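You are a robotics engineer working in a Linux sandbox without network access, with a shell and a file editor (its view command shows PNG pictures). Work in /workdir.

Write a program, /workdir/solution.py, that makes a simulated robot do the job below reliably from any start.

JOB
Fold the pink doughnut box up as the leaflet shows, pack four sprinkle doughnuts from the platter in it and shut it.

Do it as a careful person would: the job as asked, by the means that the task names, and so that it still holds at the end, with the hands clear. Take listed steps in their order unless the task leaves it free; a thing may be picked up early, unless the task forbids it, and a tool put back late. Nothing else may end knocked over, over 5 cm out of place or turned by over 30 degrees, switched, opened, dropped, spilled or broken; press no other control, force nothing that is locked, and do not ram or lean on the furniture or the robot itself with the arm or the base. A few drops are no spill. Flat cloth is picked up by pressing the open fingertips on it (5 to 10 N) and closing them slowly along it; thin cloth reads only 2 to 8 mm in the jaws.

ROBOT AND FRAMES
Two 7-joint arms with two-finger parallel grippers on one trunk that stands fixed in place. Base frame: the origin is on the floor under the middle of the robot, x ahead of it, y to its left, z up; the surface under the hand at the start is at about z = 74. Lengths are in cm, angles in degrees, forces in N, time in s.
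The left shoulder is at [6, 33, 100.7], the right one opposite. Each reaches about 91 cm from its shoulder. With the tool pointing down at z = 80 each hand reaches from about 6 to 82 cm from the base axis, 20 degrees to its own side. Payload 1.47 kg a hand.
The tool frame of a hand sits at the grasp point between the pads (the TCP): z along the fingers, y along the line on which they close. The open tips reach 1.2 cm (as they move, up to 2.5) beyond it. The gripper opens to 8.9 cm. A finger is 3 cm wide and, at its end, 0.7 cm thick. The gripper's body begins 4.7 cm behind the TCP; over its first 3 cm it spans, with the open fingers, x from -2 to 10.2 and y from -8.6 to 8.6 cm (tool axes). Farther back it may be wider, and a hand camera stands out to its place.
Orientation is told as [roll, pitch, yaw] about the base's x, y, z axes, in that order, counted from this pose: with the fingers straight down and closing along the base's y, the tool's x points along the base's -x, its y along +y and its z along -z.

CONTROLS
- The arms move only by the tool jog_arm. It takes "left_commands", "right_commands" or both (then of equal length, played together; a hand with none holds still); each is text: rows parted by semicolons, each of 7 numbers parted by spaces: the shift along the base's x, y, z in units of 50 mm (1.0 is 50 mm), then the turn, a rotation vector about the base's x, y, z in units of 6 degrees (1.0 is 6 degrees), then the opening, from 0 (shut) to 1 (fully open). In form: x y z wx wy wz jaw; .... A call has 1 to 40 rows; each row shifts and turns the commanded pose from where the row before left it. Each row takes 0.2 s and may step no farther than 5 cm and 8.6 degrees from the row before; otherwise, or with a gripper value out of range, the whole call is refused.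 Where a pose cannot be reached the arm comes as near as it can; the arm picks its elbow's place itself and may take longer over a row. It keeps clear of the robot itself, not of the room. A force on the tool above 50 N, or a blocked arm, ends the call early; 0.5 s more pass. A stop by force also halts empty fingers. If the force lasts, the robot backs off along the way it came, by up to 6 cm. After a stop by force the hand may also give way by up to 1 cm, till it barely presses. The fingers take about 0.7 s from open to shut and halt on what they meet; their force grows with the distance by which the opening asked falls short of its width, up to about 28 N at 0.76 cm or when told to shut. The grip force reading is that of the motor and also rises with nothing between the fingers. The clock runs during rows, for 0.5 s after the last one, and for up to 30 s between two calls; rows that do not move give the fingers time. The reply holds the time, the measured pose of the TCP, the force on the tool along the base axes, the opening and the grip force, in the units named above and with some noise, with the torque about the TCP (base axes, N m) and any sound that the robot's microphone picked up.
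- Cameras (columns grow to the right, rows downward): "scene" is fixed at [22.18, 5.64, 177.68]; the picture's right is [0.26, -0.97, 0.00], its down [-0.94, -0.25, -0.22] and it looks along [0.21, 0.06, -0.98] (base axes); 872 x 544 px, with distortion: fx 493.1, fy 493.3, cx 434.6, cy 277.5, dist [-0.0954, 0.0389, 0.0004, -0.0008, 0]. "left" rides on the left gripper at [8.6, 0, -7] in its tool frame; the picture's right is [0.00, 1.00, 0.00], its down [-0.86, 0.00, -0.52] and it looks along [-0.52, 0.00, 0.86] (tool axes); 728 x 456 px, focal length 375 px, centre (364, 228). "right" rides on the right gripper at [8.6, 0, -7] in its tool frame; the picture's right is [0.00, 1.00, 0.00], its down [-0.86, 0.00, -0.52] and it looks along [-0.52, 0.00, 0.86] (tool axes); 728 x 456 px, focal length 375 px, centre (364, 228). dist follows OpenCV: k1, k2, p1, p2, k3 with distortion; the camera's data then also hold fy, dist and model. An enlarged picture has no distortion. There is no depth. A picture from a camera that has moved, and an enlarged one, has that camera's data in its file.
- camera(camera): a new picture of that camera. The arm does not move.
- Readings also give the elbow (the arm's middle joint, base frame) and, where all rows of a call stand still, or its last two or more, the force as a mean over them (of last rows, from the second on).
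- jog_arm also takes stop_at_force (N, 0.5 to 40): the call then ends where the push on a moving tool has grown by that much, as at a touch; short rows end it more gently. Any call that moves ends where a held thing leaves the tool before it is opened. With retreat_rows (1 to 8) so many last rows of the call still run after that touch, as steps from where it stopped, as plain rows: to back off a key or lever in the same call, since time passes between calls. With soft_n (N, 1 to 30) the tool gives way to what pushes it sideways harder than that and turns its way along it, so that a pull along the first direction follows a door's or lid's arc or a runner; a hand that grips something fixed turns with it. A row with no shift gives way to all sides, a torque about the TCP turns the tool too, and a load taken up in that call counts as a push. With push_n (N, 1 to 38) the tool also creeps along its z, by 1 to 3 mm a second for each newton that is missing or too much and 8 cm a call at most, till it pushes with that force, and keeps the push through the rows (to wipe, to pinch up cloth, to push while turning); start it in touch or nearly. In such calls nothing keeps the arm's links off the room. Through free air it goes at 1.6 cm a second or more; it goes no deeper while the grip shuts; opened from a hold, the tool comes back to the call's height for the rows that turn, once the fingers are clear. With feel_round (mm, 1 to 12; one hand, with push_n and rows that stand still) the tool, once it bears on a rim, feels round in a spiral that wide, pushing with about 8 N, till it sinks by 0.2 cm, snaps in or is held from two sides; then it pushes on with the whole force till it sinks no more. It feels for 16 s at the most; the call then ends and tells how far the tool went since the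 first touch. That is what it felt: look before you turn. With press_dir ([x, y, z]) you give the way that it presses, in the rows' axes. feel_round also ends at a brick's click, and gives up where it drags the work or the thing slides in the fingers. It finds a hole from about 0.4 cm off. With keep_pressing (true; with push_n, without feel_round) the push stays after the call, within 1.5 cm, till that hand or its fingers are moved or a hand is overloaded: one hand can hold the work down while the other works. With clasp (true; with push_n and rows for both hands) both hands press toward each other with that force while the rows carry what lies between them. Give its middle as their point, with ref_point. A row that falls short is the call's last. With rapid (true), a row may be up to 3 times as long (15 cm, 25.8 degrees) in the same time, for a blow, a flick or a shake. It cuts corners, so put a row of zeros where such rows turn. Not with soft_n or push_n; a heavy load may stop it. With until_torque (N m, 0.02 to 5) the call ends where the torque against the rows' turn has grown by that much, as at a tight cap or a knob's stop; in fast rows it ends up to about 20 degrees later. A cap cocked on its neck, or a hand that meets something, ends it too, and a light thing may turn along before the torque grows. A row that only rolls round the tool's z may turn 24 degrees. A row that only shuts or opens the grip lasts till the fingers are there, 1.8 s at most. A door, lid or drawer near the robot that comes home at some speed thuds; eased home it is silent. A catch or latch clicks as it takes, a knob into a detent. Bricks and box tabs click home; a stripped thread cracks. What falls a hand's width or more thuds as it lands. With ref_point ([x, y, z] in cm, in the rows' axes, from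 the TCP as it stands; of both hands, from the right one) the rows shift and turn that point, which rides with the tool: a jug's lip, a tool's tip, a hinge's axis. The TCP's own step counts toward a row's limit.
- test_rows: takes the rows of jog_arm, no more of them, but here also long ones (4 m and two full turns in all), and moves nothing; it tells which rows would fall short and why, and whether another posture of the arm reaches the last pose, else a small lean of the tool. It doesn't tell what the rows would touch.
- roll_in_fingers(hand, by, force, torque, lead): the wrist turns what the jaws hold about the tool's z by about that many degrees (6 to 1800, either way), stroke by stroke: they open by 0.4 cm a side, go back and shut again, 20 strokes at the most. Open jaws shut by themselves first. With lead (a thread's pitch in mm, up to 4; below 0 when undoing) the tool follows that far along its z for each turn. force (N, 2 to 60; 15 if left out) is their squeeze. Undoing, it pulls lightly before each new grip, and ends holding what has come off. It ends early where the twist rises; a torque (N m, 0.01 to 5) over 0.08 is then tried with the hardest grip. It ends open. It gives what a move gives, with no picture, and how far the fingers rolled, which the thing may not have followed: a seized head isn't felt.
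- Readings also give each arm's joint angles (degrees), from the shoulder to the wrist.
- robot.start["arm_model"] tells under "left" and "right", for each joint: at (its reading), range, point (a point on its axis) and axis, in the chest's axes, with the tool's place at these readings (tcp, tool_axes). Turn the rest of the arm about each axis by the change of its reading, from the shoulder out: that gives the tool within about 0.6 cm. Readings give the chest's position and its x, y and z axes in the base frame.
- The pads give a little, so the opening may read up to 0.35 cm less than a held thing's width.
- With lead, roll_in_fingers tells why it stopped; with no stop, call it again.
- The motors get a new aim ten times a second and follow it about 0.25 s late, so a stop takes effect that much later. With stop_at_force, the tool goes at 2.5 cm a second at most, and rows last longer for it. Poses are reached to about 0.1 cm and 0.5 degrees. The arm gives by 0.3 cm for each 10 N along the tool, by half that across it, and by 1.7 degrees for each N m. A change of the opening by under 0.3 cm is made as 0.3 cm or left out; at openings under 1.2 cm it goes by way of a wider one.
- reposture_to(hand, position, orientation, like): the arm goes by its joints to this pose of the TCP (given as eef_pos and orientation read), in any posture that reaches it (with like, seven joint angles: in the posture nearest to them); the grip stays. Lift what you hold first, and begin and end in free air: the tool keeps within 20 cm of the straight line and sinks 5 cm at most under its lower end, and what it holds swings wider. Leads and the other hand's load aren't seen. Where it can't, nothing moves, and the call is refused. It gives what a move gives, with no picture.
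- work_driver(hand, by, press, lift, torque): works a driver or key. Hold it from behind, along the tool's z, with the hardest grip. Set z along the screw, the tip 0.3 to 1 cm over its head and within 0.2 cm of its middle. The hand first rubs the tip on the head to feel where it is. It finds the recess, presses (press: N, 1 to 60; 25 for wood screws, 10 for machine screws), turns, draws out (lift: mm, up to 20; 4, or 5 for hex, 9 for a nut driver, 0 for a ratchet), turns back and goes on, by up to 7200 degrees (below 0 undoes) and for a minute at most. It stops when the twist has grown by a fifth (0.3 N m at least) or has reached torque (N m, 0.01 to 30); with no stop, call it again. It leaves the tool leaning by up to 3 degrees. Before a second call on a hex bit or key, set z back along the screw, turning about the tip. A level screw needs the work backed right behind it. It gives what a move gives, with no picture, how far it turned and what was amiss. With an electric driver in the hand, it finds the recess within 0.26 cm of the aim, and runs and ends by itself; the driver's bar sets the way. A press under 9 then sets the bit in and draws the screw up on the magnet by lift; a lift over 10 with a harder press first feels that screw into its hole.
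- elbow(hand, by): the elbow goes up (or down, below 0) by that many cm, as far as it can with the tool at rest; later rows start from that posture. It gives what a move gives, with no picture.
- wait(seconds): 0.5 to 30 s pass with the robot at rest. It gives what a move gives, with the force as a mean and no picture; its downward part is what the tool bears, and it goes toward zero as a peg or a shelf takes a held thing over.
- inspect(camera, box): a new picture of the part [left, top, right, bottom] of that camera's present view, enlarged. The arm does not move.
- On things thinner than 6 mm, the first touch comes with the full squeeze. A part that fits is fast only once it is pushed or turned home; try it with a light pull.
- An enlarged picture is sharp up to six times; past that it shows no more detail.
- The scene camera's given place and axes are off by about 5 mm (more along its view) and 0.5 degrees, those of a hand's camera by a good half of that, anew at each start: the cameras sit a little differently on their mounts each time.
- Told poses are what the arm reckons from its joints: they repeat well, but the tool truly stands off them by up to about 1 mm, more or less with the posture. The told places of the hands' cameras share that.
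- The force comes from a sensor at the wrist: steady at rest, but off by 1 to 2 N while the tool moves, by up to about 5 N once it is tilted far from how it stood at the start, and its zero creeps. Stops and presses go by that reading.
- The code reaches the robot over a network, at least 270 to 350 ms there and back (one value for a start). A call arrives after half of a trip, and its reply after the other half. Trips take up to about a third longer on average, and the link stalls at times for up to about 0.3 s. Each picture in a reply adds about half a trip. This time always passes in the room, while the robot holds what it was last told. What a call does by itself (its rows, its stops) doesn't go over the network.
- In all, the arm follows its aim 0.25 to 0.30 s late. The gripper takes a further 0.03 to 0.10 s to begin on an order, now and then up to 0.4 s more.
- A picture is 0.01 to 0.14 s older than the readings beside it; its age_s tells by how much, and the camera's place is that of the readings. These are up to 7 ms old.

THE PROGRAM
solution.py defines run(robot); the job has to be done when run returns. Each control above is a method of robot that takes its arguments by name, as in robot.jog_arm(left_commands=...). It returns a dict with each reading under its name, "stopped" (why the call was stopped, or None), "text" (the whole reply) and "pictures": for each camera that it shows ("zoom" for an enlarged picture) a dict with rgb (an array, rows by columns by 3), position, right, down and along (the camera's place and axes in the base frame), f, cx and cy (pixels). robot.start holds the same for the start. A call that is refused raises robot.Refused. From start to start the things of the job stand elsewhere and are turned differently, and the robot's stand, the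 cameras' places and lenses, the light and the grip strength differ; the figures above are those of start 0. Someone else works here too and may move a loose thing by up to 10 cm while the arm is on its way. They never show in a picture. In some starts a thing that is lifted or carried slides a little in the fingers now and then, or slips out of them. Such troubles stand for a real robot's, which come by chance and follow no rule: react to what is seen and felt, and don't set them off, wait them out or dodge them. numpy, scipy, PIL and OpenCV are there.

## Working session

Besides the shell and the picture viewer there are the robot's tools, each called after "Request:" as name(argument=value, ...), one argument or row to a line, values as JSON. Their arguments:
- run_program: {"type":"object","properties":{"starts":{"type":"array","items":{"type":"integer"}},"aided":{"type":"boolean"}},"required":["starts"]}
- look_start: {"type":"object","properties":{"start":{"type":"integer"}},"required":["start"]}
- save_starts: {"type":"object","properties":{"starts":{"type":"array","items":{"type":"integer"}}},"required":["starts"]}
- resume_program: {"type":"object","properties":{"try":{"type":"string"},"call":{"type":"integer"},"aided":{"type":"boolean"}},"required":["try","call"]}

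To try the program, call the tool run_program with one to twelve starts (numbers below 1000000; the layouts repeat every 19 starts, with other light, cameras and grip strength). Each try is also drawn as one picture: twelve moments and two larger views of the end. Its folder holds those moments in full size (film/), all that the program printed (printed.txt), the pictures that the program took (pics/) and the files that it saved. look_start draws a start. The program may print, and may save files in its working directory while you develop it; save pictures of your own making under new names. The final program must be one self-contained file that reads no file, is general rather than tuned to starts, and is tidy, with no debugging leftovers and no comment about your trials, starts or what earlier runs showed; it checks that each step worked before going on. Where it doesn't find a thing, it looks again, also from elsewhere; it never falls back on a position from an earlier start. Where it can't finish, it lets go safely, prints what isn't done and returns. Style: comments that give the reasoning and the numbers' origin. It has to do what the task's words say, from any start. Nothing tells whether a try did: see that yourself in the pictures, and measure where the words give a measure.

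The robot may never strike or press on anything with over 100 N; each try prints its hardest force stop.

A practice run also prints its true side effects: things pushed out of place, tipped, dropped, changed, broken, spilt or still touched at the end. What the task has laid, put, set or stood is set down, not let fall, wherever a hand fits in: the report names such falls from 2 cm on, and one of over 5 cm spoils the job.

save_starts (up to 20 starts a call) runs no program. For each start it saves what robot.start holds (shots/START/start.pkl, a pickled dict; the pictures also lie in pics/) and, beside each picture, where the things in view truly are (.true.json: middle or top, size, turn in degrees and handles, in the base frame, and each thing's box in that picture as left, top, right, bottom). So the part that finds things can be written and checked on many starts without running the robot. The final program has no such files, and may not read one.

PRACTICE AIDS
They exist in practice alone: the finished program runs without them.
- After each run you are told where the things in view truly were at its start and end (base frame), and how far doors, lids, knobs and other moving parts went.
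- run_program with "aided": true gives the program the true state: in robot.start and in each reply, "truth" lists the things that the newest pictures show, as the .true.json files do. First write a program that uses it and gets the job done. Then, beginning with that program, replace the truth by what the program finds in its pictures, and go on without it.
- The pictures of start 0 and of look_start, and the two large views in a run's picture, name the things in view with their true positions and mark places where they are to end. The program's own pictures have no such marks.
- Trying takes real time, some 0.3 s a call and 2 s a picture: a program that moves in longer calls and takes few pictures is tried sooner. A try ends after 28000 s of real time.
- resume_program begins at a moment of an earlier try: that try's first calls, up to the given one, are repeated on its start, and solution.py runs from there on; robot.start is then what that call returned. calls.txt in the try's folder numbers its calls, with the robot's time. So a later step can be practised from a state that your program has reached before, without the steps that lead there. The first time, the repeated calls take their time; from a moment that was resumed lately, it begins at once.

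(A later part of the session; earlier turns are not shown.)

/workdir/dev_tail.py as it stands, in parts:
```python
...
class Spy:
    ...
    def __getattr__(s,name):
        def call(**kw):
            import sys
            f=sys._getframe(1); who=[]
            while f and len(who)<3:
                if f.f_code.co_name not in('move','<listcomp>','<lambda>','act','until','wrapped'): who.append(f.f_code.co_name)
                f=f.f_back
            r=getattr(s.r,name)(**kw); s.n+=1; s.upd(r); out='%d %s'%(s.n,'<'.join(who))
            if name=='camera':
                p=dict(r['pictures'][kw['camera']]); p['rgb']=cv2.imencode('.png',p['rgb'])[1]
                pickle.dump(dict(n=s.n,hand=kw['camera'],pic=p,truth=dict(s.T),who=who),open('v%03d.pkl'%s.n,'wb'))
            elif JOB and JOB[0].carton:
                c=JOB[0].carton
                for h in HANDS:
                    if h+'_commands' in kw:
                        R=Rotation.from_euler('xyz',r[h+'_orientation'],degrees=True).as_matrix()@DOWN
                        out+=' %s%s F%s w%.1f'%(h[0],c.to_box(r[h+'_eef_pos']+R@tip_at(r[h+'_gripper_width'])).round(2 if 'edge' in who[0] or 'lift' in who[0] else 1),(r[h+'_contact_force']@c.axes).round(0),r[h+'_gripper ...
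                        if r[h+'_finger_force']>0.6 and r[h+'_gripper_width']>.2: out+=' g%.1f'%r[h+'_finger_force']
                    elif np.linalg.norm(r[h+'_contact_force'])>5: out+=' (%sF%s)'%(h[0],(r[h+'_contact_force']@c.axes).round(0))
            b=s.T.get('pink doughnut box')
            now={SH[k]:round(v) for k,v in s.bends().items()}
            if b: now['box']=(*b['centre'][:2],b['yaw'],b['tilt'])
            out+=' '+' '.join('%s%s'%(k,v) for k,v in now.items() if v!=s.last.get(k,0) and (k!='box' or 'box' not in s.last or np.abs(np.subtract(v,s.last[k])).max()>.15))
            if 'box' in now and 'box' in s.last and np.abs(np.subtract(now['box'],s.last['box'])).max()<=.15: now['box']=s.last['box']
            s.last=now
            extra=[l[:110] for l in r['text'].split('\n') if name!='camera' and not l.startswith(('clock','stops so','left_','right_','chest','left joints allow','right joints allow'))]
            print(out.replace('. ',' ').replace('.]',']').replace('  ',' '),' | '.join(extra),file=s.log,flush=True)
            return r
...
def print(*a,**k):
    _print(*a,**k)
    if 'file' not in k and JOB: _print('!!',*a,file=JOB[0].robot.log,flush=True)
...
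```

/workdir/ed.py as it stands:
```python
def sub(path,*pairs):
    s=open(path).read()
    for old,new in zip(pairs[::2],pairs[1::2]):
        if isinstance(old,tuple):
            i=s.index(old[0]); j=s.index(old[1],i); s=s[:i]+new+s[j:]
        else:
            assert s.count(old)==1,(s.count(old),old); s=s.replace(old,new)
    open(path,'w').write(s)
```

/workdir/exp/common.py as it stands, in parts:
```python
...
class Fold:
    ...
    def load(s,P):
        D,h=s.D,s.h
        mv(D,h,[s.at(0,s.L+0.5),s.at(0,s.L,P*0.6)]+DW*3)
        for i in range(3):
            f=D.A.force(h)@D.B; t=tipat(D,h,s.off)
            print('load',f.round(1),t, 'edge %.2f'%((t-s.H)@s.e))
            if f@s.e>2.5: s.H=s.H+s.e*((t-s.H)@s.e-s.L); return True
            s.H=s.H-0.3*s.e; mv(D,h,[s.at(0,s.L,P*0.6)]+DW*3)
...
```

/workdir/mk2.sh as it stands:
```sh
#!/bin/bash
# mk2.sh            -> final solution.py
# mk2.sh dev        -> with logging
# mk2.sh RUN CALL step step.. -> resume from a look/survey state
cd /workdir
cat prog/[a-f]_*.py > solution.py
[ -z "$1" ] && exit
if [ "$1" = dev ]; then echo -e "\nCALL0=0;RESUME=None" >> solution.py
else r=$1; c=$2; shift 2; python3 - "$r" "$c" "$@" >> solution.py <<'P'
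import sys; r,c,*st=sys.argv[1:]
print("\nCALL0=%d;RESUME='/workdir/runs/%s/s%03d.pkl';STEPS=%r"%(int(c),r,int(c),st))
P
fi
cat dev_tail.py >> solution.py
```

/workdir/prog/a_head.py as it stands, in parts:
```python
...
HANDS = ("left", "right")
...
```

Request:
run_program(
  starts=[0,1,21,6,10,11,13,15],
  aided=true,
)

```text
start 0: the program ran to its end; ended at 993 s after 403 calls; force stops 0; side effects: none; picture: runs/058_start0/film.png
truly, at the start (base frame, cm): pink doughnut box middle [50.6, 16.0, 74.1], turned 2.0 degrees; sprinkle doughnut middle [38.3, -13.2, 75.7], turned -12.0 degrees; pink doughnut box inside top [50.6, 16.2, 74.3], turned 2.0 degrees; sprinkle doughnut middle [49.2, -12.8, 75.7], turned 138.0 degrees; sprinkle doughnut middle [43.4, -7.5, 75.7], turned -152.0 degrees; sprinkle doughnut middle [43.9, -18.5, 75.7], turned -82.0 degrees; pink doughnut box left side middle [40.4, 15.6, 74.1], turned to -0.0 degrees (shut 90.0, open 0.0); pink doughnut box left front ear middle [40.9, 4.8, 74.1], turned to -0.0 degrees (shut 90.0, open 0.0); pink doughnut box left back ear middle [40.0, 26.3, 74.1], turned to 0.0 degrees (shut 90.0, open 0.0); pink doughnut box front wall middle [51.1, 5.3, 74.1], turned to -0.0 degrees (shut 90.0, open 0.0); platter middle [43.7, -13.0, 74.9], turned 138.0 degrees; pink doughnut box back wall middle [50.2, 26.7, 74.1], turned to -0.0 degrees (shut 90.0, open 0.0); pink doughnut box wall top middle [51.2, 2.4, 74.1], turned to -0.0 degrees (shut 90.0, open 0.0); pink doughnut box inner wall middle [51.3, -0.5, 74.1], turned to 0.0 degrees (shut 90.0, open 0.0); pink doughnut box right side middle [60.8, 16.4, 74.1], turned to -0.0 degrees (shut 90.0, open 0.0); pink doughnut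 box right front ear middle [61.3, 5.7, 74.1], turned to -0.0 degrees (shut 90.0, open 0.0)
truly, at the end (base frame, cm): pink doughnut box inside top [46.1, 16.4, 74.3], turned 1.0 degrees; platter middle [43.7, -13.0, 74.9], turned 138.0 degrees
truly, parts that move: pink doughnut box left side turns from 90 (shut) to 0 (open) degrees: -0 at the start, -0 to 161.4 on the way, 90 at the end; pink doughnut box left front ear turns from 90 (shut) to 0 (open) degrees: -0 at the start, -78.9 to 90.3 on the way, 89.6 at the end; pink doughnut box left back ear turns from 90 (shut) to 0 (open) degrees: 0 at the start, -78.9 to 90 on the way, 89.5 at the end; pink doughnut box front wall turns from 90 (shut) to 0 (open) degrees: -0 at the start, -1 to 90.5 on the way, 89.4 at the end; pink doughnut box back wall turns from 90 (shut) to 0 (open) degrees: -0 at the start, -0.1 to 90.5 on the way, 87.7 at the end; pink doughnut box wall top turns from 90 (shut) to 0 (open) degrees: -0 at the start, -0 to 98 on the way, 89.3 at the end; pink doughnut box inner wall turns from 90 (shut) to 0 (open) degrees: 0 at the start, 0 to 109.2 on the way, 89.9 at the end; pink doughnut box right side turns from 90 (shut) to 0 (open) degrees: -0 at the start, -0 to 161.3 on the way, 90 at the end
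The box is folded, packed and shut.
calls 403 real 1760 {'NS': 90, 'FS': 90, 'NFE': 90, 'FFE': 90, 'NBE': 90, 'FBE': 90, 'NW': 92, 'FWi': 91, 'TU': 85, 'FW': 89, 'WT': 89, 'IW': 90, 'BW': 88, 'LID': 95}

start 1: the program ran to its end; ended at 984 s after 389 calls; force stops 0; side effects: none; picture: runs/058_start1/film.png
truly, at the start (base frame, cm): pink doughnut box middle [45.6, 20.7, 74.1], turned 28.0 degrees; sprinkle doughnut middle [56.5, -17.3, 75.7], turned 31.0 degrees; pink doughnut box inside top [45.5, 20.8, 74.3], turned 28.0 degrees; sprinkle doughnut middle [59.3, -6.7, 75.7], turned -119.0 degrees; sprinkle doughnut middle [63.3, -13.3, 75.7], turned 101.0 degrees; sprinkle doughnut middle [52.6, -10.6, 75.7], turned 171.0 degrees; pink doughnut box right side middle [54.6, 25.5, 74.1], turned to -0.0 degrees (shut 90.0, open 0.0); pink doughnut box front wall middle [50.7, 11.2, 74.1], turned to -0.0 degrees (shut 90.0, open 0.0); pink doughnut box back wall middle [40.5, 30.1, 74.1], turned to -0.0 degrees (shut 90.0, open 0.0); pink doughnut box right front ear middle [59.7, 16.1, 74.1], turned to -0.0 degrees (shut 90.0, open 0.0); pink doughnut box wall top middle [52.0, 8.7, 74.1], turned to -0.0 degrees (shut 90.0, open 0.0); pink doughnut box right back ear middle [49.5, 34.9, 74.1], turned to 0.0 degrees (shut 90.0, open 0.0); pink doughnut box left side middle [36.6, 15.8, 74.1], turned to -0.0 degrees (shut 90.0, open 0.0); pink doughnut box inner wall middle [53.4, 6.2, 74.1], turned to -0.0 degrees (shut 90.0, open 0.0); pink doughnut box left front ear middle [41.7, 6.4, 74.1], turned to -0.0 degrees (shut 90.0, open 0.0); pink doughnut box left back ear middle [31.5, 25.2, 74.1], turned to 0.0 degrees (shut 90.0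, open 0.0)
truly, at the end (base frame, cm): pink doughnut box inside top [45.2, 16.9, 74.3], turned -1.0 degrees; platter middle [57.9, -12.0, 74.9], turned 31.0 degrees
truly, parts that move: pink doughnut box right side turns from 90 (shut) to 0 (open) degrees: -0 at the start, -0 to 161.3 on the way, 90 at the end; pink doughnut box front wall turns from 90 (shut) to 0 (open) degrees: -0 at the start, -0 to 90.5 on the way, 89.4 at the end; pink doughnut box back wall turns from 90 (shut) to 0 (open) degrees: -0 at the start, -0.1 to 90.5 on the way, 87.7 at the end; pink doughnut box right front ear turns from 90 (shut) to 0 (open) degrees: -0 at the start, -78.9 to 90.1 on the way, 89.6 at the end; pink doughnut box wall top turns from 90 (shut) to 0 (open) degrees: -0 at the start, -0 to 98.2 on the way, 89 at the end; pink doughnut box right back ear turns from 90 (shut) to 0 (open) degrees: 0 at the start, -78.9 to 90 on the way, 89.5 at the end; pink doughnut box left side turns from 90 (shut) to 0 (open) degrees: -0 at the start, -0 to 161.5 on the way, 90.5 at the end; pink doughnut box inner wall turns from 90 (shut) to 0 (open) degrees: -0 at the start, -0 to 108.8 on the way, 90.2 at the end
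The box is folded, packed and shut.
calls 389 real 1772 {'NS': 90, 'FS': 90, 'NFE': 90, 'FFE': 90, 'NBE': 90, 'FBE': 90, 'NW': 92, 'FWi': 92, 'TU': 85, 'FW': 89, 'WT': 89, 'IW': 90, 'BW': 88, 'LID': 95}

start 21: the program ran to its end; ended at 956 s after 384 calls; force stops 1, the hardest at 53 N; side effects: none; picture: runs/058_start21/film.png
truly, at the start (base frame, cm): pink doughnut box middle [36.8, 15.8, 74.1], turned -30.0 degrees; sprinkle doughnut middle [46.7, -21.6, 75.7], turned -104.0 degrees; pink doughnut box inside top [36.9, 16.0, 74.3], turned -30.0 degrees; sprinkle doughnut middle [52.3, -26.9, 75.7], turned 116.0 degrees; sprinkle doughnut middle [41.3, -27.1, 75.7], turned -174.0 degrees; sprinkle doughnut middle [46.7, -32.6, 75.7], turned 46.0 degrees; pink doughnut box right front ear middle [40.2, 1.4, 74.2], turned to -0.0 degrees (shut 90.0, open 0.0); pink doughnut box front wall middle [31.4, 6.6, 74.2], turned to -0.0 degrees (shut 90.0, open 0.0); pink doughnut box right side middle [45.7, 10.7, 74.1], turned to -0.0 degrees (shut 90.0, open 0.0); platter middle [46.7, -27.0, 74.9], turned 46.0 degrees; pink doughnut box wall top middle [30.0, 4.1, 74.2], turned to -0.0 degrees (shut 90.0, open 0.0); pink doughnut box inner wall middle [28.5, 1.6, 74.2], turned to -0.0 degrees (shut 90.0, open 0.0); pink doughnut box left front ear middle [22.6, 11.7, 74.2], turned to 0.0 degrees (shut 90.0, open 0.0); pink doughnut box left side middle [28.0, 21.0, 74.1], turned to -0.0 degrees (shut 90.0, open 0.0); pink doughnut box right back ear middle [51.0, 19.9, 74.1], turned to 0.0 degrees (shut 90.0, open 0.0); pink doughnut box back wall middle [42.3, 25.1, 74.1], turned to 0.0 degrees (shut 90.0, open 0.0)
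truly, at the end (base frame, cm): pink doughnut box inside top [44.5, 9.6, 74.3], turned 3.0 degrees; platter middle [46.7, -27.0, 74.9], turned 46.0 degrees; pink doughnut box wall top middle [45.0, 1.6, 79.3], turned to 87.5 degrees (shut 90.0, open 0.0)
truly, parts that move: pink doughnut box right front ear turns from 90 (shut) to 0 (open) degrees: -0 at the start, -78.9 to 90.3 on the way, 89.6 at the end; pink doughnut box front wall turns from 90 (shut) to 0 (open) degrees: -0 at the start, -0.1 to 90.5 on the way, 89.4 at the end; pink doughnut box right side turns from 90 (shut) to 0 (open) degrees: -0 at the start, -0 to 161.4 on the way, 90.2 at the end; pink doughnut box wall top turns from 90 (shut) to 0 (open) degrees: -0 at the start, -0 to 97.4 on the way, 87.5 at the end; pink doughnut box inner wall turns from 90 (shut) to 0 (open) degrees: -0 at the start, -0 to 108.9 on the way, 91.6 at the end; pink doughnut box left front ear turns from 90 (shut) to 0 (open) degrees: 0 at the start, -78.9 to 90.3 on the way, 89.6 at the end; pink doughnut box left side turns from 90 (shut) to 0 (open) degrees: -0 at the start, -0 to 161.9 on the way, 89.8 at the end; pink doughnut box right back ear turns from 90 (shut) to 0 (open) degrees: 0 at the start, -78.9 to 90 on the way, 89.6 at the end
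the near side: stopped in row 17 (right hand): the force on the tool passed its limit at 53 N (the readings are from after the stop); the commanded pose is now the measured one; looking again
The box is folded, packed and shut.
calls 384 real 1743 {'NS': 90, 'FS': 90, 'NFE': 90, 'FFE': 90, 'NBE': 90, 'FBE': 90, 'NW': 92, 'FWi': 92, 'TU': 86, 'FW': 89, 'WT': 88, 'IW': 92, 'BW': 89, 'LID': 93}

start 6: the program ran to its end; ended at 400 s after 155 calls; force stops 1, the hardest at 69 N; side effects: none; picture: runs/058_start6/film.png
truly, at the start (base frame, cm): pink doughnut box middle [49.6, 26.7, 74.1], turned 4.0 degrees; sprinkle doughnut middle [52.7, -5.4, 75.7], turned 84.0 degrees; pink doughnut box inside top [49.6, 26.9, 74.3], turned 4.0 degrees; sprinkle doughnut middle [50.6, -16.2, 75.7], turned 14.0 degrees; sprinkle doughnut middle [46.2, -9.6, 75.7], turned -56.0 degrees; sprinkle doughnut middle [57.0, -11.9, 75.7], turned 154.0 degrees; platter middle [51.6, -10.8, 74.9], turned -56.0 degrees; pink doughnut box left side middle [39.4, 26.1, 74.1], turned to -0.0 degrees (shut 90.0, open 0.0); pink doughnut box left back ear middle [38.7, 36.8, 74.1], turned to 0.0 degrees (shut 90.0, open 0.0); pink doughnut box left front ear middle [40.1, 15.4, 74.1], turned to -0.0 degrees (shut 90.0, open 0.0); pink doughnut box back wall middle [48.9, 37.5, 74.1], turned to -0.0 degrees (shut 90.0, open 0.0); pink doughnut box front wall middle [50.3, 16.0, 74.1], turned to -0.0 degrees (shut 90.0, open 0.0); pink doughnut box wall top middle [50.4, 13.2, 74.1], turned to -0.0 degrees (shut 90.0, open 0.0); pink doughnut box right side middle [59.8, 27.4, 74.1], turned to -0.0 degrees (shut 90.0, open 0.0); pink doughnut box inner wall middle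 [50.6, 10.3, 74.1], turned to 0.0 degrees (shut 90.0, open 0.0); pink doughnut box right back ear middle [59.1, 38.0, 74.1], turned to 0.0 degrees (shut 90.0, open 0.0)
truly, at the end (base frame, cm): pink doughnut box middle [49.2, 27.6, 74.2], turned 4.0 degrees; sprinkle doughnut middle [52.7, -5.4, 75.7], turned 84.0 degrees; pink doughnut box inside top [49.1, 27.7, 74.3], turned 4.0 degrees; sprinkle doughnut middle [50.6, -16.2, 75.7], turned 14.0 degrees; sprinkle doughnut middle [46.2, -9.6, 75.7], turned -56.0 degrees; sprinkle doughnut middle [57.0, -11.9, 75.7], turned 154.0 degrees; pink doughnut box lid flap middle [46.9, 58.1, 74.2], turned to 0.0 degrees (shut 90.0, open 0.0); pink doughnut box lid middle [47.6, 48.4, 74.1], turned to -0.0 degrees (shut 90.0, open 0.0); pink doughnut box left lid wing middle [38.4, 48.1, 74.2], turned to 0.0 degrees (shut 90.0, open 0.0); pink doughnut box right lid wing middle [56.7, 49.4, 74.2], turned to 0.0 degrees (shut 90.0, open 0.0); pink doughnut box left back ear middle [43.8, 35.1, 76.7], turned to 87.3 degrees (shut 90.0, open 0.0); pink doughnut box right back ear middle [53.4, 35.9, 76.7], turned to 87.0 degrees (shut 90.0, open 0.0); pink doughnut box back wall middle [48.4, 38.3, 74.1], turned to -0.0 degrees (shut 90.0, open 0.0); platter middle [51.6, -10.8, 74.9], turned -56.0 degrees; pink doughnut box left side middle [41.5, 27.0, 76.7], turned to 89.9 degrees (shut 90.0, open 0.0); pink doughnut box right side middle [56.8, 28.1, 76.7], turned to 89.8 degrees (shut 90.0, open 0.0)
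truly, parts that move: pink doughnut box left side turns from 90 (shut) to 0 (open) degrees: -0 at the start, -0 to 161.2 on the way, 89.9 at the end; pink doughnut box left back ear turns from 90 (shut) to 0 (open) degrees: 0 at the start, -78.8 to 87.4 on the way, 87.3 at the end; pink doughnut box left front ear turns from 90 (shut) to 0 (open) degrees: -0 at the start, -78.9 to 89.2 on the way, 86.7 at the end; pink doughnut box back wall turns from 90 (shut) to 0 (open) degrees: -0 at the start, -0 to 0.2 on the way, -0 at the end; pink doughnut box front wall turns from 90 (shut) to 0 (open) degrees: -0 at the start, -0.9 to 83.2 on the way, 31.4 at the end; pink doughnut box wall top turns from 90 (shut) to 0 (open) degrees: -0 at the start, -0 to 11.7 on the way, 0.1 at the end; pink doughnut box right side turns from 90 (shut) to 0 (open) degrees: -0 at the start, -0 to 161.3 on the way, 89.8 at the end; pink doughnut box inner wall turns from 90 (shut) to 0 (open) degrees: 0 at the start, 0 to 10.6 on the way, 0.3 at the end
the front wall: right hand out of reach, approached as far as the arm can: row 7 (row 7: the arm would meet the other arm; short by 0.9 cm and 0.0 degrees); looking again
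the front wall: right hand out of reach, approached as far as the arm can: row 3 (row 3: the arm would meet the other arm; short by 0.4 cm and 4.0 degrees); looking again
Stopped, as stopped in row 8 (right hand): the force on the tool passed its limit at 69 N (the readings are from after the stop) (hand on the other arm); the commanded pose is now the measured one.  Not done: the front wall, the lid's flaps, the back wall, packing the doughnuts, shutting the lid
calls 155 real 660 {'NS': 90, 'FS': 90, 'NFE': 87, 'FFE': 87, 'NBE': 87, 'FBE': 87, 'NW': 0, 'FWi': 0, 'TU': 0, 'FW': 31, 'WT': 0, 'IW': 0, 'BW': 0, 'LID': 0}

start 10: the program ran to its end; ended at 1021 s after 408 calls; force stops 0; side effects: none; picture: runs/058_start10/film.png
truly, at the start (base frame, cm): pink doughnut box middle [58.6, 4.8, 74.1], turned 37.0 degrees; sprinkle doughnut middle [48.9, -36.5, 75.7], turned -71.0 degrees; pink doughnut box inside top [58.5, 4.9, 74.3], turned 37.0 degrees; sprinkle doughnut middle [52.9, -29.9, 75.7], turned 149.0 degrees; sprinkle doughnut middle [46.1, -25.8, 75.7], turned -141.0 degrees; sprinkle doughnut middle [42.2, -32.5, 75.7], turned -1.0 degrees; pink doughnut box left side middle [50.4, -1.4, 74.1], turned to -0.0 degrees (shut 90.0, open 0.0); pink doughnut box left back ear middle [44.0, 7.2, 74.1], turned to 0.0 degrees (shut 90.0, open 0.0); pink doughnut box left front ear middle [56.9, -10.0, 74.1], turned to -0.0 degrees (shut 90.0, open 0.0); pink doughnut box back wall middle [52.1, 13.3, 74.1], turned to -0.0 degrees (shut 90.0, open 0.0); pink doughnut box front wall middle [65.1, -3.8, 74.1], turned to -0.0 degrees (shut 90.0, open 0.0); pink doughnut box wall top middle [66.8, -6.1, 74.1], turned to -0.0 degrees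 (shut 90.0, open 0.0); pink doughnut box left lid wing middle [38.5, 16.2, 74.1], turned to 0.0 degrees (shut 90.0, open 0.0); pink doughnut box right side middle [66.8, 10.9, 74.1], turned to -0.0 degrees (shut 90.0, open 0.0); pink doughnut box inner wall middle [68.5, -8.4, 74.1], turned to 0.0 degrees (shut 90.0, open 0.0); pink doughnut box lid middle [46.0, 21.5, 74.1], turned to 0.0 degrees (shut 90.0, open 0.0)
truly, at the end (base frame, cm): pink doughnut box middle [48.3, 11.3, 74.1], turned 0.0 degrees; sprinkle doughnut middle [51.8, 15.1, 75.5]; pink doughnut box inside top [48.3, 11.5, 74.3], turned 0.0 degrees; sprinkle doughnut middle [44.5, 15.0, 75.5]; sprinkle doughnut middle [50.9, 8.7, 75.5]; sprinkle doughnut middle [45.1, 8.5, 75.5]; platter middle [47.5, -31.2, 74.9], turned 149.0 degrees; pink doughnut box lid flap middle [48.2, 18.9, 94.3], turned to 50.6 degrees (shut 90.0, open 0.0); pink doughnut box lid middle [48.2, 21.7, 85.7], turned to 47.5 degrees (shut 90.0, open 0.0); pink doughnut box left lid wing middle [41.1, 19.7, 85.7], turned to 92.5 degrees (shut 90.0, open 0.0)
truly, parts that move: pink doughnut box left side turns from 90 (shut) to 0 (open) degrees: -0 at the start, -0 to 161.8 on the way, 90.7 at the end; pink doughnut box left back ear turns from 90 (shut) to 0 (open) degrees: 0 at the start, -78.9 to 90 on the way, 87.8 at the end; pink doughnut box left front ear turns from 90 (shut) to 0 (open) degrees: -0 at the start, -78.9 to 90.3 on the way, 89.6 at the end; pink doughnut box back wall turns from 90 (shut) to 0 (open) degrees: -0 at the start, -0.1 to 90.5 on the way, 50.3 at the end; pink doughnut box front wall turns from 90 (shut) to 0 (open) degrees: -0 at the start, -0.1 to 90.5 on the way, 89.5 at the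 end; pink doughnut box wall top turns from 90 (shut) to 0 (open) degrees: -0 at the start, -0 to 97.5 on the way, 92.1 at the end; pink doughnut box left lid wing turns from 90 (shut) to 0 (open) degrees: 0 at the start, 0 to 172 on the way, 92.5 at the end; pink doughnut box right side turns from 90 (shut) to 0 (open) degrees: -0 at the start, -0 to 161.3 on the way, 90 at the end
Stopped, as the box does not look as it should.  Not done: shutting the lid
calls 408 real 1789 {'NS': 91, 'FS': 90, 'NFE': 90, 'FFE': 90, 'NBE': 88, 'FBE': 87, 'NW': 92, 'FWi': 92, 'TU': 51, 'FW': 90, 'WT': 92, 'IW': 87, 'BW': 50, 'LID': 48}

start 11: the program ran to its end; ended at 958 s after 373 calls; force stops 0; side effects: none; picture: runs/058_start11/film.png
truly, at the start (base frame, cm): pink doughnut box middle [32.3, 15.5, 74.1], turned -15.0 degrees; sprinkle doughnut middle [42.3, -22.3, 75.7], turned 108.0 degrees; pink doughnut box inside top [32.4, 15.7, 74.3], turned -15.0 degrees; sprinkle doughnut middle [36.4, -13.0, 75.7], turned -102.0 degrees; sprinkle doughnut middle [34.8, -20.7, 75.7], turned -32.0 degrees; sprinkle doughnut middle [44.0, -14.7, 75.7], turned 38.0 degrees; pink doughnut box right side middle [42.2, 12.9, 74.1], turned to -0.0 degrees (shut 90.0, open 0.0); pink doughnut box right front ear middle [39.4, 2.6, 74.1], turned to -0.0 degrees (shut 90.0, open 0.0); pink doughnut box front wall middle [29.6, 5.2, 74.1], turned to -0.0 degrees (shut 90.0, open 0.0); pink doughnut box right back ear middle [44.9, 23.3, 74.1], turned to 0.0 degrees (shut 90.0, open 0.0); pink doughnut box wall top middle [28.8, 2.4, 74.1], turned to -0.0 degrees (shut 90.0, open 0.0); platter middle [39.4, -17.7, 74.9], turned -102.0 degrees; pink doughnut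 box inner wall middle [28.1, -0.4, 74.1], turned to 0.0 degrees (shut 90.0, open 0.0); pink doughnut box back wall middle [35.0, 25.9, 74.1], turned to -0.0 degrees (shut 90.0, open 0.0); leaflet middle [70.2, 23.1, 87.3], turned -85.0 degrees; pink doughnut box left side middle [22.4, 18.2, 74.1], turned to -0.0 degrees (shut 90.0, open 0.0)
truly, at the end (base frame, cm): pink doughnut box inside top [42.3, 16.0, 74.3], turned 1.0 degrees; platter middle [39.4, -17.7, 74.9], turned -102.0 degrees
truly, parts that move: pink doughnut box right side turns from 90 (shut) to 0 (open) degrees: -0 at the start, -0 to 161.4 on the way, 90 at the end; pink doughnut box right front ear turns from 90 (shut) to 0 (open) degrees: -0 at the start, -78.9 to 90.1 on the way, 89.6 at the end; pink doughnut box front wall turns from 90 (shut) to 0 (open) degrees: -0 at the start, -0 to 90.5 on the way, 89.4 at the end; pink doughnut box right back ear turns from 90 (shut) to 0 (open) degrees: 0 at the start, -78.9 to 90 on the way, 89.5 at the end; pink doughnut box wall top turns from 90 (shut) to 0 (open) degrees: -0 at the start, -0 to 98.1 on the way, 89.7 at the end; pink doughnut box inner wall turns from 90 (shut) to 0 (open) degrees: 0 at the start, 0 to 109.1 on the way, 89.5 at the end; pink doughnut box back wall turns from 90 (shut) to 0 (open) degrees: -0 at the start, -0.1 to 90.5 on the way, 87.8 at the end; pink doughnut box left side turns from 90 (shut) to 0 (open) degrees: -0 at the start, -0 to 161.6 on the way, 90.1 at the end
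The box is folded, packed and shut.
calls 373 real 1701 {'NS': 90, 'FS': 90, 'NFE': 90, 'FFE': 90, 'NBE': 90, 'FBE': 90, 'NW': 92, 'FWi': 92, 'TU': 85, 'FW': 89, 'WT': 90, 'IW': 90, 'BW': 88, 'LID': 95}

start 13: the program ran to its end; ended at 1078 s after 432 calls; force stops 0; side effects: none; picture: runs/058_start13/film.png
truly, at the start (base frame, cm): pink doughnut box middle [35.8, 18.6, 74.1], turned -32.0 degrees; sprinkle doughnut middle [48.9, -12.0, 75.7], turned -146.0 degrees; pink doughnut box inside top [35.9, 18.7, 74.3], turned -32.0 degrees; sprinkle doughnut middle [41.5, -20.1, 75.7], turned 4.0 degrees; sprinkle doughnut middle [41.1, -12.4, 75.7], turned 144.0 degrees; sprinkle doughnut middle [49.4, -19.7, 75.7], turned 74.0 degrees; pink doughnut box right side middle [44.5, 13.2, 74.1], turned to -0.0 degrees (shut 90.0, open 0.0); pink doughnut box right front ear middle [38.8, 4.1, 74.1], turned to -0.0 degrees (shut 90.0, open 0.0); platter middle [45.2, -16.0, 74.9], turned 4.0 degrees; pink doughnut box right back ear middle [50.1, 22.3, 74.1], turned to 0.0 degrees (shut 90.0, open 0.0); pink doughnut box front wall middle [30.1, 9.5, 74.1], turned to -0.0 degrees (shut 90.0, open 0.0); pink doughnut box wall top middle [28.6, 7.0, 74.1], turned to -0.0 degrees (shut 90.0, open 0.0); pink doughnut box back wall middle [41.5, 27.7, 74.1], turned to -0.0 degrees (shut 90.0, open 0.0); leaflet middle [73.6, 11.1, 87.3], turned -76.0 degrees; pink doughnut box inner wall middle [27.1, 4.6, 74.1], turned to 0.0 degrees (shut 90.0, open 0.0); pink doughnut box left side middle [27.1, 24.0, 74.1], turned to -0.0 degrees (shut 90.0, open 0.0)
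truly, at the end (base frame, cm): pink doughnut box middle [43.0, 21.9, 74.1], turned 1.0 degrees; sprinkle doughnut middle [46.2, 26.0, 75.5]; pink doughnut box inside top [43.0, 22.0, 74.3], turned 1.0 degrees; sprinkle doughnut middle [39.6, 26.1, 75.5]; sprinkle doughnut middle [46.2, 19.1, 75.5]; sprinkle doughnut middle [40.1, 19.4, 75.5]; pink doughnut box lid flap middle [43.0, 29.5, 95.0], turned to -14.5 degrees (shut 90.0, open 0.0); pink doughnut box lid middle [42.9, 31.4, 85.5], turned to 53.6 degrees (shut 90.0, open 0.0); pink doughnut box right lid wing middle [50.2, 29.5, 85.4], turned to 88.7 degrees (shut 90.0, open 0.0); platter middle [45.2, -16.0, 74.9], turned 4.0 degrees; pink doughnut box left lid wing middle [35.7, 29.3, 85.4], turned to 88.8 degrees (shut 90.0, open 0.0); pink doughnut box back wall middle [42.9, 31.6, 76.1], turned to 50.6 degrees (shut 90.0, open 0.0); pink doughnut box right back ear middle [47.8, 29.9, 76.7], turned to 87.3 degrees (shut 90.0, open 0.0); pink doughnut box left back ear middle [38.2, 29.8, 76.7], turned to 87.3 degrees (shut 90.0, open 0.0)
truly, parts that move: pink doughnut box right side turns from 90 (shut) to 0 (open) degrees: -0 at the start, -0 to 161.5 on the way, 89.8 at the end; pink doughnut box right front ear turns from 90 (shut) to 0 (open) degrees: -0 at the start, -78.9 to 90.8 on the way, 89.6 at the end; pink doughnut box right back ear turns from 90 (shut) to 0 (open) degrees: 0 at the start, -78.9 to 90.1 on the way, 87.3 at the end; pink doughnut box front wall turns from 90 (shut) to 0 (open) degrees: -0 at the start, -0 to 90.5 on the way, 89.5 at the end; pink doughnut box wall top turns from 90 (shut) to 0 (open) degrees: -0 at the start, -0 to 98.2 on the way, 93.7 at the end;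 pink doughnut box back wall turns from 90 (shut) to 0 (open) degrees: -0 at the start, -0.2 to 90.5 on the way, 50.6 at the end; pink doughnut box inner wall turns from 90 (shut) to 0 (open) degrees: 0 at the start, 0 to 109.2 on the way, 85.5 at the end; pink doughnut box left side turns from 90 (shut) to 0 (open) degrees: -0 at the start, -0 to 161.5 on the way, 89.8 at the end
Stopped, as the lid does not stay as it should.  Not done: shutting the lid
calls 432 real 2013 {'NS': 90, 'FS': 90, 'NFE': 90, 'FFE': 90, 'NBE': 87, 'FBE': 87, 'NW': 89, 'FWi': 89, 'TU': -14, 'FW': 90, 'WT': 94, 'IW': 86, 'BW': 51, 'LID': 54}

start 15: the program ran to its end; ended at 990 s after 390 calls; force stops 0; side effects: none; picture: runs/058_start15/film.png
truly, at the start (base frame, cm): pink doughnut box middle [50.9, 18.0, 74.1], turned 40.0 degrees; sprinkle doughnut middle [55.9, -10.7, 75.7], turned 78.0 degrees; pink doughnut box inside top [50.8, 18.2, 74.3], turned 40.0 degrees; sprinkle doughnut middle [59.5, -17.6, 75.7], turned 148.0 degrees; sprinkle doughnut middle [49.0, -14.3, 75.7], turned -62.0 degrees; sprinkle doughnut middle [52.7, -21.3, 75.7], turned 8.0 degrees; platter middle [54.3, -16.0, 74.9], turned -62.0 degrees; pink doughnut box left side middle [43.0, 11.5, 74.1], turned to 0.0 degrees (shut 90.0, open 0.0); pink doughnut box left back ear middle [36.2, 19.8, 74.1], turned to 0.0 degrees (shut 90.0, open 0.0); pink doughnut box left front ear middle [49.8, 3.3, 74.1], turned to -0.0 degrees (shut 90.0, open 0.0); pink doughnut box back wall middle [44.0, 26.3, 74.1], turned to -0.0 degrees (shut 90.0, open 0.0); pink doughnut box front wall middle [57.7, 9.8, 74.1], turned to -0.0 degrees (shut 90.0, open 0.0); pink doughnut box wall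 top middle [59.5, 7.5, 74.1], turned to -0.0 degrees (shut 90.0, open 0.0); pink doughnut box left lid wing middle [30.3, 28.6, 74.1], turned to 0.0 degrees (shut 90.0, open 0.0); pink doughnut box inner wall middle [61.3, 5.3, 74.1], turned to -0.0 degrees (shut 90.0, open 0.0); pink doughnut box lid middle [37.5, 34.2, 74.1], turned to -0.0 degrees (shut 90.0, open 0.0)
truly, at the end (base frame, cm): pink doughnut box inside top [49.4, 13.9, 74.3], turned -4.0 degrees; platter middle [54.3, -16.0, 74.9], turned -62.0 degrees
truly, parts that move: pink doughnut box left side turns from 90 (shut) to 0 (open) degrees: 0 at the start, 0 to 161.4 on the way, 90 at the end; pink doughnut box left back ear turns from 90 (shut) to 0 (open) degrees: 0 at the start, -78.9 to 90 on the way, 89.5 at the end; pink doughnut box left front ear turns from 90 (shut) to 0 (open) degrees: -0 at the start, -78.9 to 90.2 on the way, 89.6 at the end; pink doughnut box back wall turns from 90 (shut) to 0 (open) degrees: -0 at the start, -0.8 to 90.5 on the way, 87.7 at the end; pink doughnut box front wall turns from 90 (shut) to 0 (open) degrees: -0 at the start, -1.2 to 90.5 on the way, 89.4 at the end; pink doughnut box wall top turns from 90 (shut) to 0 (open) degrees: -0 at the start, -0 to 98 on the way, 90.2 at the end; pink doughnut box left lid wing turns from 90 (shut) to 0 (open) degrees: 0 at the start, 0 to 172 on the way, 92.1 at the end; pink doughnut box inner wall turns from 90 (shut) to 0 (open) degrees: -0 at the start, -0 to 109 on the way, 89.1 at the end
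The box is folded, packed and shut.
calls 390 real 1782 {'NS': 90, 'FS': 90, 'NFE': 90, 'FFE': 90, 'NBE': 90, 'FBE': 90, 'NW': 92, 'FWi': 92, 'TU': 85, 'FW': 89, 'WT': 90, 'IW': 89, 'BW': 88, 'LID': 95}
```

```bash
cd /workdir
grep -hE '^==.*(TU|BW)' runs/058_start{10,13}/log.txt | sed -E 's/err\[[^]]*\]//; s/  +/ /g' | cut -c4-; for s in 0 1 21 11 15; do grep -E '^==.*TU' runs/058_start$s/log.txt | tail -1 | grep -o 'BW.*'; done;  ./lg 058_start10 380 396; ./lg 058_start6 130 155 | cut -c1-125
```

```text
245 look [48.2 12. 0.7] TU 66/66 ag0.87
261 look [48.2 12. 0.6] BW 13/-0 LID 0/1 TU 66/66 ag0.88
275 look [48.2 12. 0.7] BW 35/13 LID -1/1 TU 68/66 ag0.87
390 survey [48.2 14.2 0.3] BW 132/50 LID 41/48 edge30.5 dn4
406 survey [48.3 14.2 0.1] BW 132/50 LID 41/48 edge30.5 dn4
244 look [42.7 17.5 0.9] TU 65/66 ag0.85
260 look [42.7 17.5 0.8] BW 13/-0 LID -0/-1 TU 66/65 ag0.89
274 look [42.7 17.5 0.7] BW 35/13 LID -1/12 TU 67/65 ag0.88
370 look [43. 17.1 0.2] BW 46/90 LID 45/42 ag0.82
390 look [42.9 17.6 0.3] BW 15/90 LID 93/49 ag0.52
410 look [43.2 19.7 -0.3] BW 48/89 LID 55/52 ag0.87
430 look [43.2 21.8 0.8] BW 49/88 LID 56/54 ag0.85
BW 35/13 LID -1/12 TU 67/66 ag0.86
BW 36/14 LID -2/0 TU 69/67 ag0.92
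BW 36/-0 LID -1/1 TU 68/65 ag0.93
BW 35/-0 LID 1/3 TU 67/66 ag0.80
BW 36/13 LID -2/1 TU 69/66 ag0.82
382 travel l[-8 20.8 32.6] F[0 0 0] r[ -8.6 -42.4 32.5] F[0 0 0]  
385 travel l[-4.7 44.8 32.5] F[0 0 0] r[ -5.3 -14.4 32.5] F[0 -1 0]  
388 travel l[-5 20.8 32.5] F[0 0 0] r[ -5.5 -42.5 32.5] F[0 0 0]  
391 travel l[-0.1 22.8 23.5] F[0 0 0] r[ 0.1 -6.6 15.4] F[0 -1 0]  
394 travel r[ 0.1 -8 15.4] F[0 -1 0]  
395 travel l[-2.1 42.6 32.5] F[0 0 0] r[ -2.1 -16.7 32.4] F[0 0 0]  

130 hold l[0  2.7 0.6] F[ 1 1 22]  
131 press_edge (lF[ 1 1 22]) r[ -2.96 -19.71  0.28] F[ 1 -6 3]  
132 lift_by (lF[ 1 1 22]) r[ -2.97 -19.6  1.33] F[ 1 -7 1] FW3 WT4 IW3 
133 back_down (lF[ 1 1 22]) r[ -2.9 -20.6  0.4] F[ 0 0 0] FW0 WT1 IW1 
134 press_edge (lF[ 1 1 22]) r[ -2.95 -19.68  0.26] F[ 0 -9 2]  
135 lift_by (lF[ 1 2 22]) r[ -3.01 -18.03  5.45] F[ 2 -4 1] FW19 WT12 IW11 
136 carry (lF[ 0 1 22]) r[-2.9 -8.8 10.7] F[ 0 -1 0] NS90 FS90 NFE89 FFE89 FW83 WT8 IW7 right hand out of reach, approached a
137 rise l[-0.1 2.7 13 ] F[ 0 0 0] r[-2.9 -8.7 12.9] F[ 1 0 0] NFE87 FFE87 FW40 WT0 IW1 box(49.2, 26.7, 5.0, 0) 
138 travel l[-0.1 22 13 ] F[ 0 0 0]  
139 travel l[ 0.1 22.6 15.4] F[ 0 0 0] r[ 0 -6.6 15.4] F[ 1 0 1]  
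142 travel l[ 0.1 22.2 14.9] F[ 0 0 0] r[ -4.2 -20  15 ] F[0 0 0]  
143 travel l[ 0.1 4.2 12.9] F[ 0 0 0] r[ -4.3 -20  12.9] F[1 0 0]  
146 lower l[0.1 3 1.4] F[ 0 0 0] r[ -3.1 -20.5  0.7] F[1 0 0] FW33 IW0 box(49.3, 27.3, 4.0, 0) 
147 touch r[ -3 -20.6  0.3] F[1 0 1] FW30 box(49.3, 27.6, 4.0, 0) ST 4 : touch
148 hold l[0 2.7 0.6] F[ 2 0 22]  
149 carry (lF[ 2 0 22]) r[-2.9 -8.1 10.7] F[ 1 0 0] FW31 
150 fold_over (lF[ 2 0 23]) r[-2.1 -5.3 6 ] F[ 1 0 1]  
151 pinch_wall (lF[ 2 1 23]) r[-1.2 -5.2 6.7] F[ 1 0 1]  right hand out of reach, approached as far as the arm can: row 3 (ro
152 rise l[-0.8 3.4 11.2] F[0 2 -2] r[-0.5 -4.9 16.3] F[0 -2 1] w5.6 g1.5  ST 8 : passed its limit at 69 N 
153 rise l[-0.6 3.3 13.2] F[ 0 0 0]  
154 travel l[-0.6 22 13.1] F[ 0 0 0] r[-0.4 -8 16.1] F[ 1 0 0] w4.7  
155 travel l[-0.7 29.9 32.7] F[ 0 0 0] r[ -7.7 -56.8 32.4] F[ 1 -1 1]  
```

```bash
cd /workdir; ./lg 058_start10 352 372| cut -c1-125;  ./lg 058_start13 356 367 | cut -c1-125; ./lg 058_start11 355 366 | cut -c1-125; grep -E "passed" -B3 runs/058_start21/log.txt | head -4 | cut -c1-150
```

```text
352 travel l[-0.1 33.2 26.1] F[0 0 0] r[ 0.1 -8.2 15 ] F[ 0 0 0]  
353 travel l[-0.1 33.2 24.1] F[0 0 0] r[ 0.1 -7.9 13 ] F[ 0 0 0]  
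356 lower r[ 0.1 -7.4 6.7] F[0 -1 0]  
357 hold r[ 0 -7.4 5.6] F[ 1 0 12]  
358 lower l[-0.2 33.2 7.4] F[0 0 1] (rF[ 1 0 12])  
359 stand_lid l[-0.1 6.3 18.1] F[1 1 0] (rF[ 0 -1 12]) LID13 
360 lower_lid l[-0.1 4.5 9.9] F[0 1 2] (rF[ 0 0 12]) BW90 LID47 
361 lower_lid r[ 0.1 -12.7  8.1] F[0 0 0] TU65 LID42 box(48.1, 11.1, 0.0, 0) 
362 lower_lid l[-0.1 3.1 7.7] F[1 0 2] NBE90 FBE90 LID64 box(48.2, 10.9, 0.0, 0) 
363 lower_lid r[ 0.1 -7.7 6.5] F[-1 -2 0] TU105 BW88 LID70 box(48.1, 11.5, 0.0, 0) 
364 lower_lid l[0  2.9 7.2] F[-1 2 5] r[ 0.1 -7.6 6.2] F[0 -3 -2] TU110 LID74 
365 lower_lid r[ 0 -13.7  7.2] F[ 0 -1 0] TU66 BW89 LID75 
366 lower_lid l[0 2.6 5.6] F[-4 1 11] TU28 BW90 LID87 box(48.3, 11.4, 0.0, 0) 
367 rise l[-0.1 2.7 24 ] F[ 0 0 0] r[ 0.1 -13.8 12.9] F[0 -1 0] TU51 LID48 
368 travel l[-0.1 22.1 24.1] F[ 0 0 0]  
369 travel l[0 22.7 23.5] F[0 0 0] r[ 0.1 -6.6 15.4] F[ 0 -1 0]  
372 travel r[ 0 -8 15.5] F[ 0 -1 0]  

356 hold r[0 -7.1 5.4] F[ 2 3 10]  
357 lower l[-0.1 33.2 7.4] F[1 0 1] (rF[ 1 2 10])  
358 stand_lid l[-0.1 6.4 18.1] F[0 1 1] (rF[ 1 1 10]) FW90 LID13 box(42.5, 17.4, 0.0, 1) 
359 lower_lid l[0  4.4 10 ] F[0 1 4] (rF[ 1 1 10]) FW89 BW90 LID46 box(42.5, 17.4, 0.0, 0) 
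360 lower_lid r[ 0 -12.5  8.1] F[0 0 0] TU63 LID44 box(42.4, 16.9, 0.0, 0) 
361 lower_lid l[-0.1 3.1 7.7] F[1 0 2] NBE90 FBE90 LID66 box(42.4, 16.7, 0.0, 0) 
362 lower_lid r[ 0 -7.5 6.5] F[ 1 -2 0] TU100 BW88 LID71 box(42.4, 17.6, 0.0, 0) 
363 lower_lid l[0 2.9 7.2] F[-1 2 5] r[ 0 -7.5 6.1] F[ 0 -3 -1] TU106 BW90 LID74 
364 lower_lid r[ -0.1 -13.4  7.2] F[0 0 0] TU94 BW89 LID75 
365 lower_lid l[0.4 2.5 7.3] F[-10  8 42] TU95 WT95 IW85 BW90 LID74 box(42.9, 17.4, 0.0, 0) 
366 rise l[ 0.3 2.6 24.3] F[ 0 0 0] r[ 0 -13.3 12.9] F[ 1 0 0] TU66 FW90 WT94 LID42 box(42.8, 17.2, 0.0, 0) 
367 travel l[ 0.3 22.1 24.3] F[ 0 0 0]  

356 lower r[ 0 -7.4 6.7] F[0 0 0]  
357 hold r[0 -7.4 5.5] F[ 1 1 10]  
358 lower l[ 0.1 33.1 7.4] F[0 0 1] (rF[ 0 1 10])  
359 stand_lid l[ 0  6.4 18 ] F[-1 1 1] (rF[-1 -1 11]) FW90 LID13 box(42.3, 15.8, 1.0, 1) 
360 lower_lid l[0.1 4.5 9.8] F[-1 1 4] (rF[0 1 10]) TU65 FW89 BW90 LID47 box(42.3, 15.8, 1.0, 0) 
361 lower_lid r[ 0 -12.7  8.2] F[0 0 0] TU63 
362 lower_lid l[0.1 3.2 7.5] F[0 0 2] NBE90 FBE90 LID68 box(42.3, 15.5, 1.0, 0) 
363 lower_lid r[0 -7.7 6.6] F[ 0 -2 0] TU95 BW89 LID71 box(42.3, 15.9, 1.0, 0) 
364 lower_lid l[0.1 3 6.9] F[-1 2 4] r[0 -7.7 6.3] F[0 -3 -1] LID76 
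365 lower_lid r[ 0 -13.7  7.2] F[0 0 0] BW88 LID77 
366 lower_lid l[0.1 2.8 5.2] F[-1 1 4] LID95 

75 back_down<lift<begin_flap (lF[ 3 0 24]) r[-14.3  1.3  0.6] F[ 1 1 -0] w0.0 NS0 
76 press_edge<lift<begin_flap (lF[ 4 0 23]) r[-13.27  1.23  0.52] F[-12 -0  3] w0.0  
77 lift_by<lift<begin_flap (lF[ 4 0 22]) r[-12.57  1.22  2.81] F[-9 2 0] w0.0 NS28 
78 carry<fold_flap<fold_sides r[-4.4 1.4 2.7] F[-2 0 3] w0.0 NS149 NFE-44 NBE-44 box(41.9, 10.1, -1.0, 0) stopped in row 17 (right hand): the force on
```

```bash
cd /workdir; ls runs/058_start6/film/ | tr '\n' ' '; sed -n '128p;136p;151p;152p' runs/058_start6/calls.txt; grep -E "^(126|127|128|129|151|152) " runs/058_start6/log.txt | cut -c1-330; ./lg 058_start13 375 386 | cut -c1-120; python3 - <<'E'
from PIL import Image
import glob
f=sorted(glob.glob('/workdir/runs/058_start6/film/*'))
ims=[Image.open(x).convert('RGB') for x in f[8:11]]
w,h=ims[0].size
o=Image.new('RGB',(1500,int(500*h/w)))
for i,m in enumerate(ims): o.paste(m.resize((500,int(500*h/w))),(500*i,0))
o.save('/workdir/v/t.png')
E
```

```text
00_0s.png 01_24s.png 02_58s.png 03_78s.png 04_100s.png 05_133s.png 06_158s.png 07_201s.png 08_240s.png 09_283s.png 10_357s.png 11_400s.png 128 323.4 s jog_arm
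136 346.2 s jog_arm
151 386.5 s jog_arm
152 389.8 s jog_arm
126 view<approach<begin_flap  
127 view<approach<begin_flap  
128 lower<begin_flap<fold_front l[-0.2 3.2 1.4] F[ 0 0 -0] w0.0 r[ -2.7 -20.6  0.7] F[ 1 -0 0] w0.0  
129 touch<touch_down<begin_flap r[ -2.7 -20.5  0.3] F[ 0 -0 0] w0.0  stopped in row 5 (right hand): the force on the tool changed by as much as was asked; the commanded pose now l
151 pinch_wall<fold_front<run (lF[ 2 1 23]) r[-1.2 -5.2 6.7] F[ 1 -0 1] w0.0  right hand out of reach, approached as far as the arm can: row 3 (row 3: the arm would meet the other arm; sho
152 rise<part<look l[-0.8 3.4 11.2] F[-0 2 -2] w0.0 r[-0.5 -4.9 16.3] F[-0 -2 1] w5.6 g1.5  stopped in row 8 (right hand): the force on the tool passed its limit at 69 N (the readings are from after the
375 lower r[ 0.1 -7.1 6.5] F[0 0 0] NBE87 FBE87 
376 hold r[ 0 -7.2 5.4] F[ 2 2 10]  
377 lower l[-0.1 22.8 12.3] F[ 0 0 0] (rF[ 1 2 10])  
378 stand_lid l[-0.1 3.4 12.5] F[0 0 0] (rF[ 1 2 11]) LID56 
379 lower_lid l[-0.1 4.4 10 ] F[1 0 3] (rF[ 1 1 12]) NW91 FWi90 WT95 BW81 LID60 
380 lower_lid r[ 0 -12.4  8.1] F[0 1 0] IW84 LID59 box(42.7, 16.8, 0.0, 0) 
381 lower_lid l[-0.1 3.1 7.7] F[1 0 1] NBE89 FBE89 NW90 BW86 LID73 
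382 lower_lid r[ 0.1 -7.5 6.4] F[0 -1 0] TU90 LID75 box(42.6, 17.6, 0.0, 0) 
383 lower_lid l[0  3  7.3] F[-2 3 6] r[ 0.1 -7.4 6.2] F[ 1 -1 1] TU89 LID78 
384 lower_lid r[ 0 -13.4  7.1] F[0 1 0] TU66 BW87 LID79 
385 lower_lid l[0 2.5 5.7] F[-3 0 10] NBE90 FBE90 TU23 BW90 LID87 box(42.8, 17.7, 0.0, 0) 
386 rise l[-0.2 2.6 24.3] F[ 0 0 0] r[ 0.1 -13.3 12.7] F[0 0 0] TU49 LID49 
```

View /workdir/v/t.png

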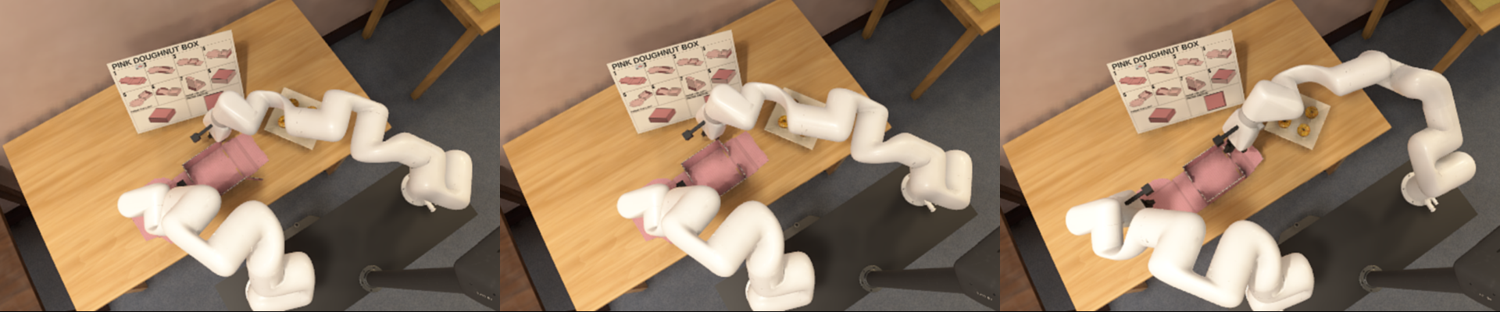

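```bash
cd /workdir
python3 - <<'E'
from ed import sub
sub('dev_tail.py',
'''            b=s.T.get('pink doughnut box')
            now=''','''            if name=='jog_arm' and (who[0]=='hold' or 'meet' in r['text'] or 'limit' in str(r['stopped'])):
                print('J',s.n,*[h[0]+str(np.round(r[h+'_joint angles']).astype(int))+str(np.round(r[h+'_elbow']).astype(int)) for h in HANDS],file=s.log)
            b=s.T.get('pink doughnut box')
            now=''')
E
grep -E '^==' runs/058_start6/log.txt | cut -c1-40; ./mk2.sh 058_start6 123 fold_front; python3 - <<'E'
import pickle,numpy as np
s=pickle.load(open('/workdir/shots/3/start.pkl','rb'))
for h in ('left','right'): print(h,s['arm_model'][h]['range'])
E
```

```text
== 9 survey [49.7 26.7  3.6] err[ 0.1 -0
== 30 look [49.6 26.7  3.4] err[-0.   0.
== 51 look [49.4 26.5  3.5] err[-0.   0.
== 72 look [49.4 26.6  3.5] err[-0.   0.
== 89 look [49.2 26.5  4. ] err[0. 0. 0.
== 106 look [49.2 26.6  4.2] err[0.  0.1
== 123 look [49.3 26.7  4.8] err[ 0.   0
== 141 look [49.3 26.7  4.5] err[ 0.1  0
left [[-175.0, 175.0], [-116.0, 118.0], [-175.0, 175.0], [-3.0, 181.0], [-175.0, 175.0], [-95.0, 178.0], [-175.0, 175.0]]
right [[-175.0, 175.0], [-116.0, 118.0], [-175.0, 175.0], [-3.0, 181.0], [-175.0, 175.0], [-95.0, 178.0], [-175.0, 175.0]]
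```

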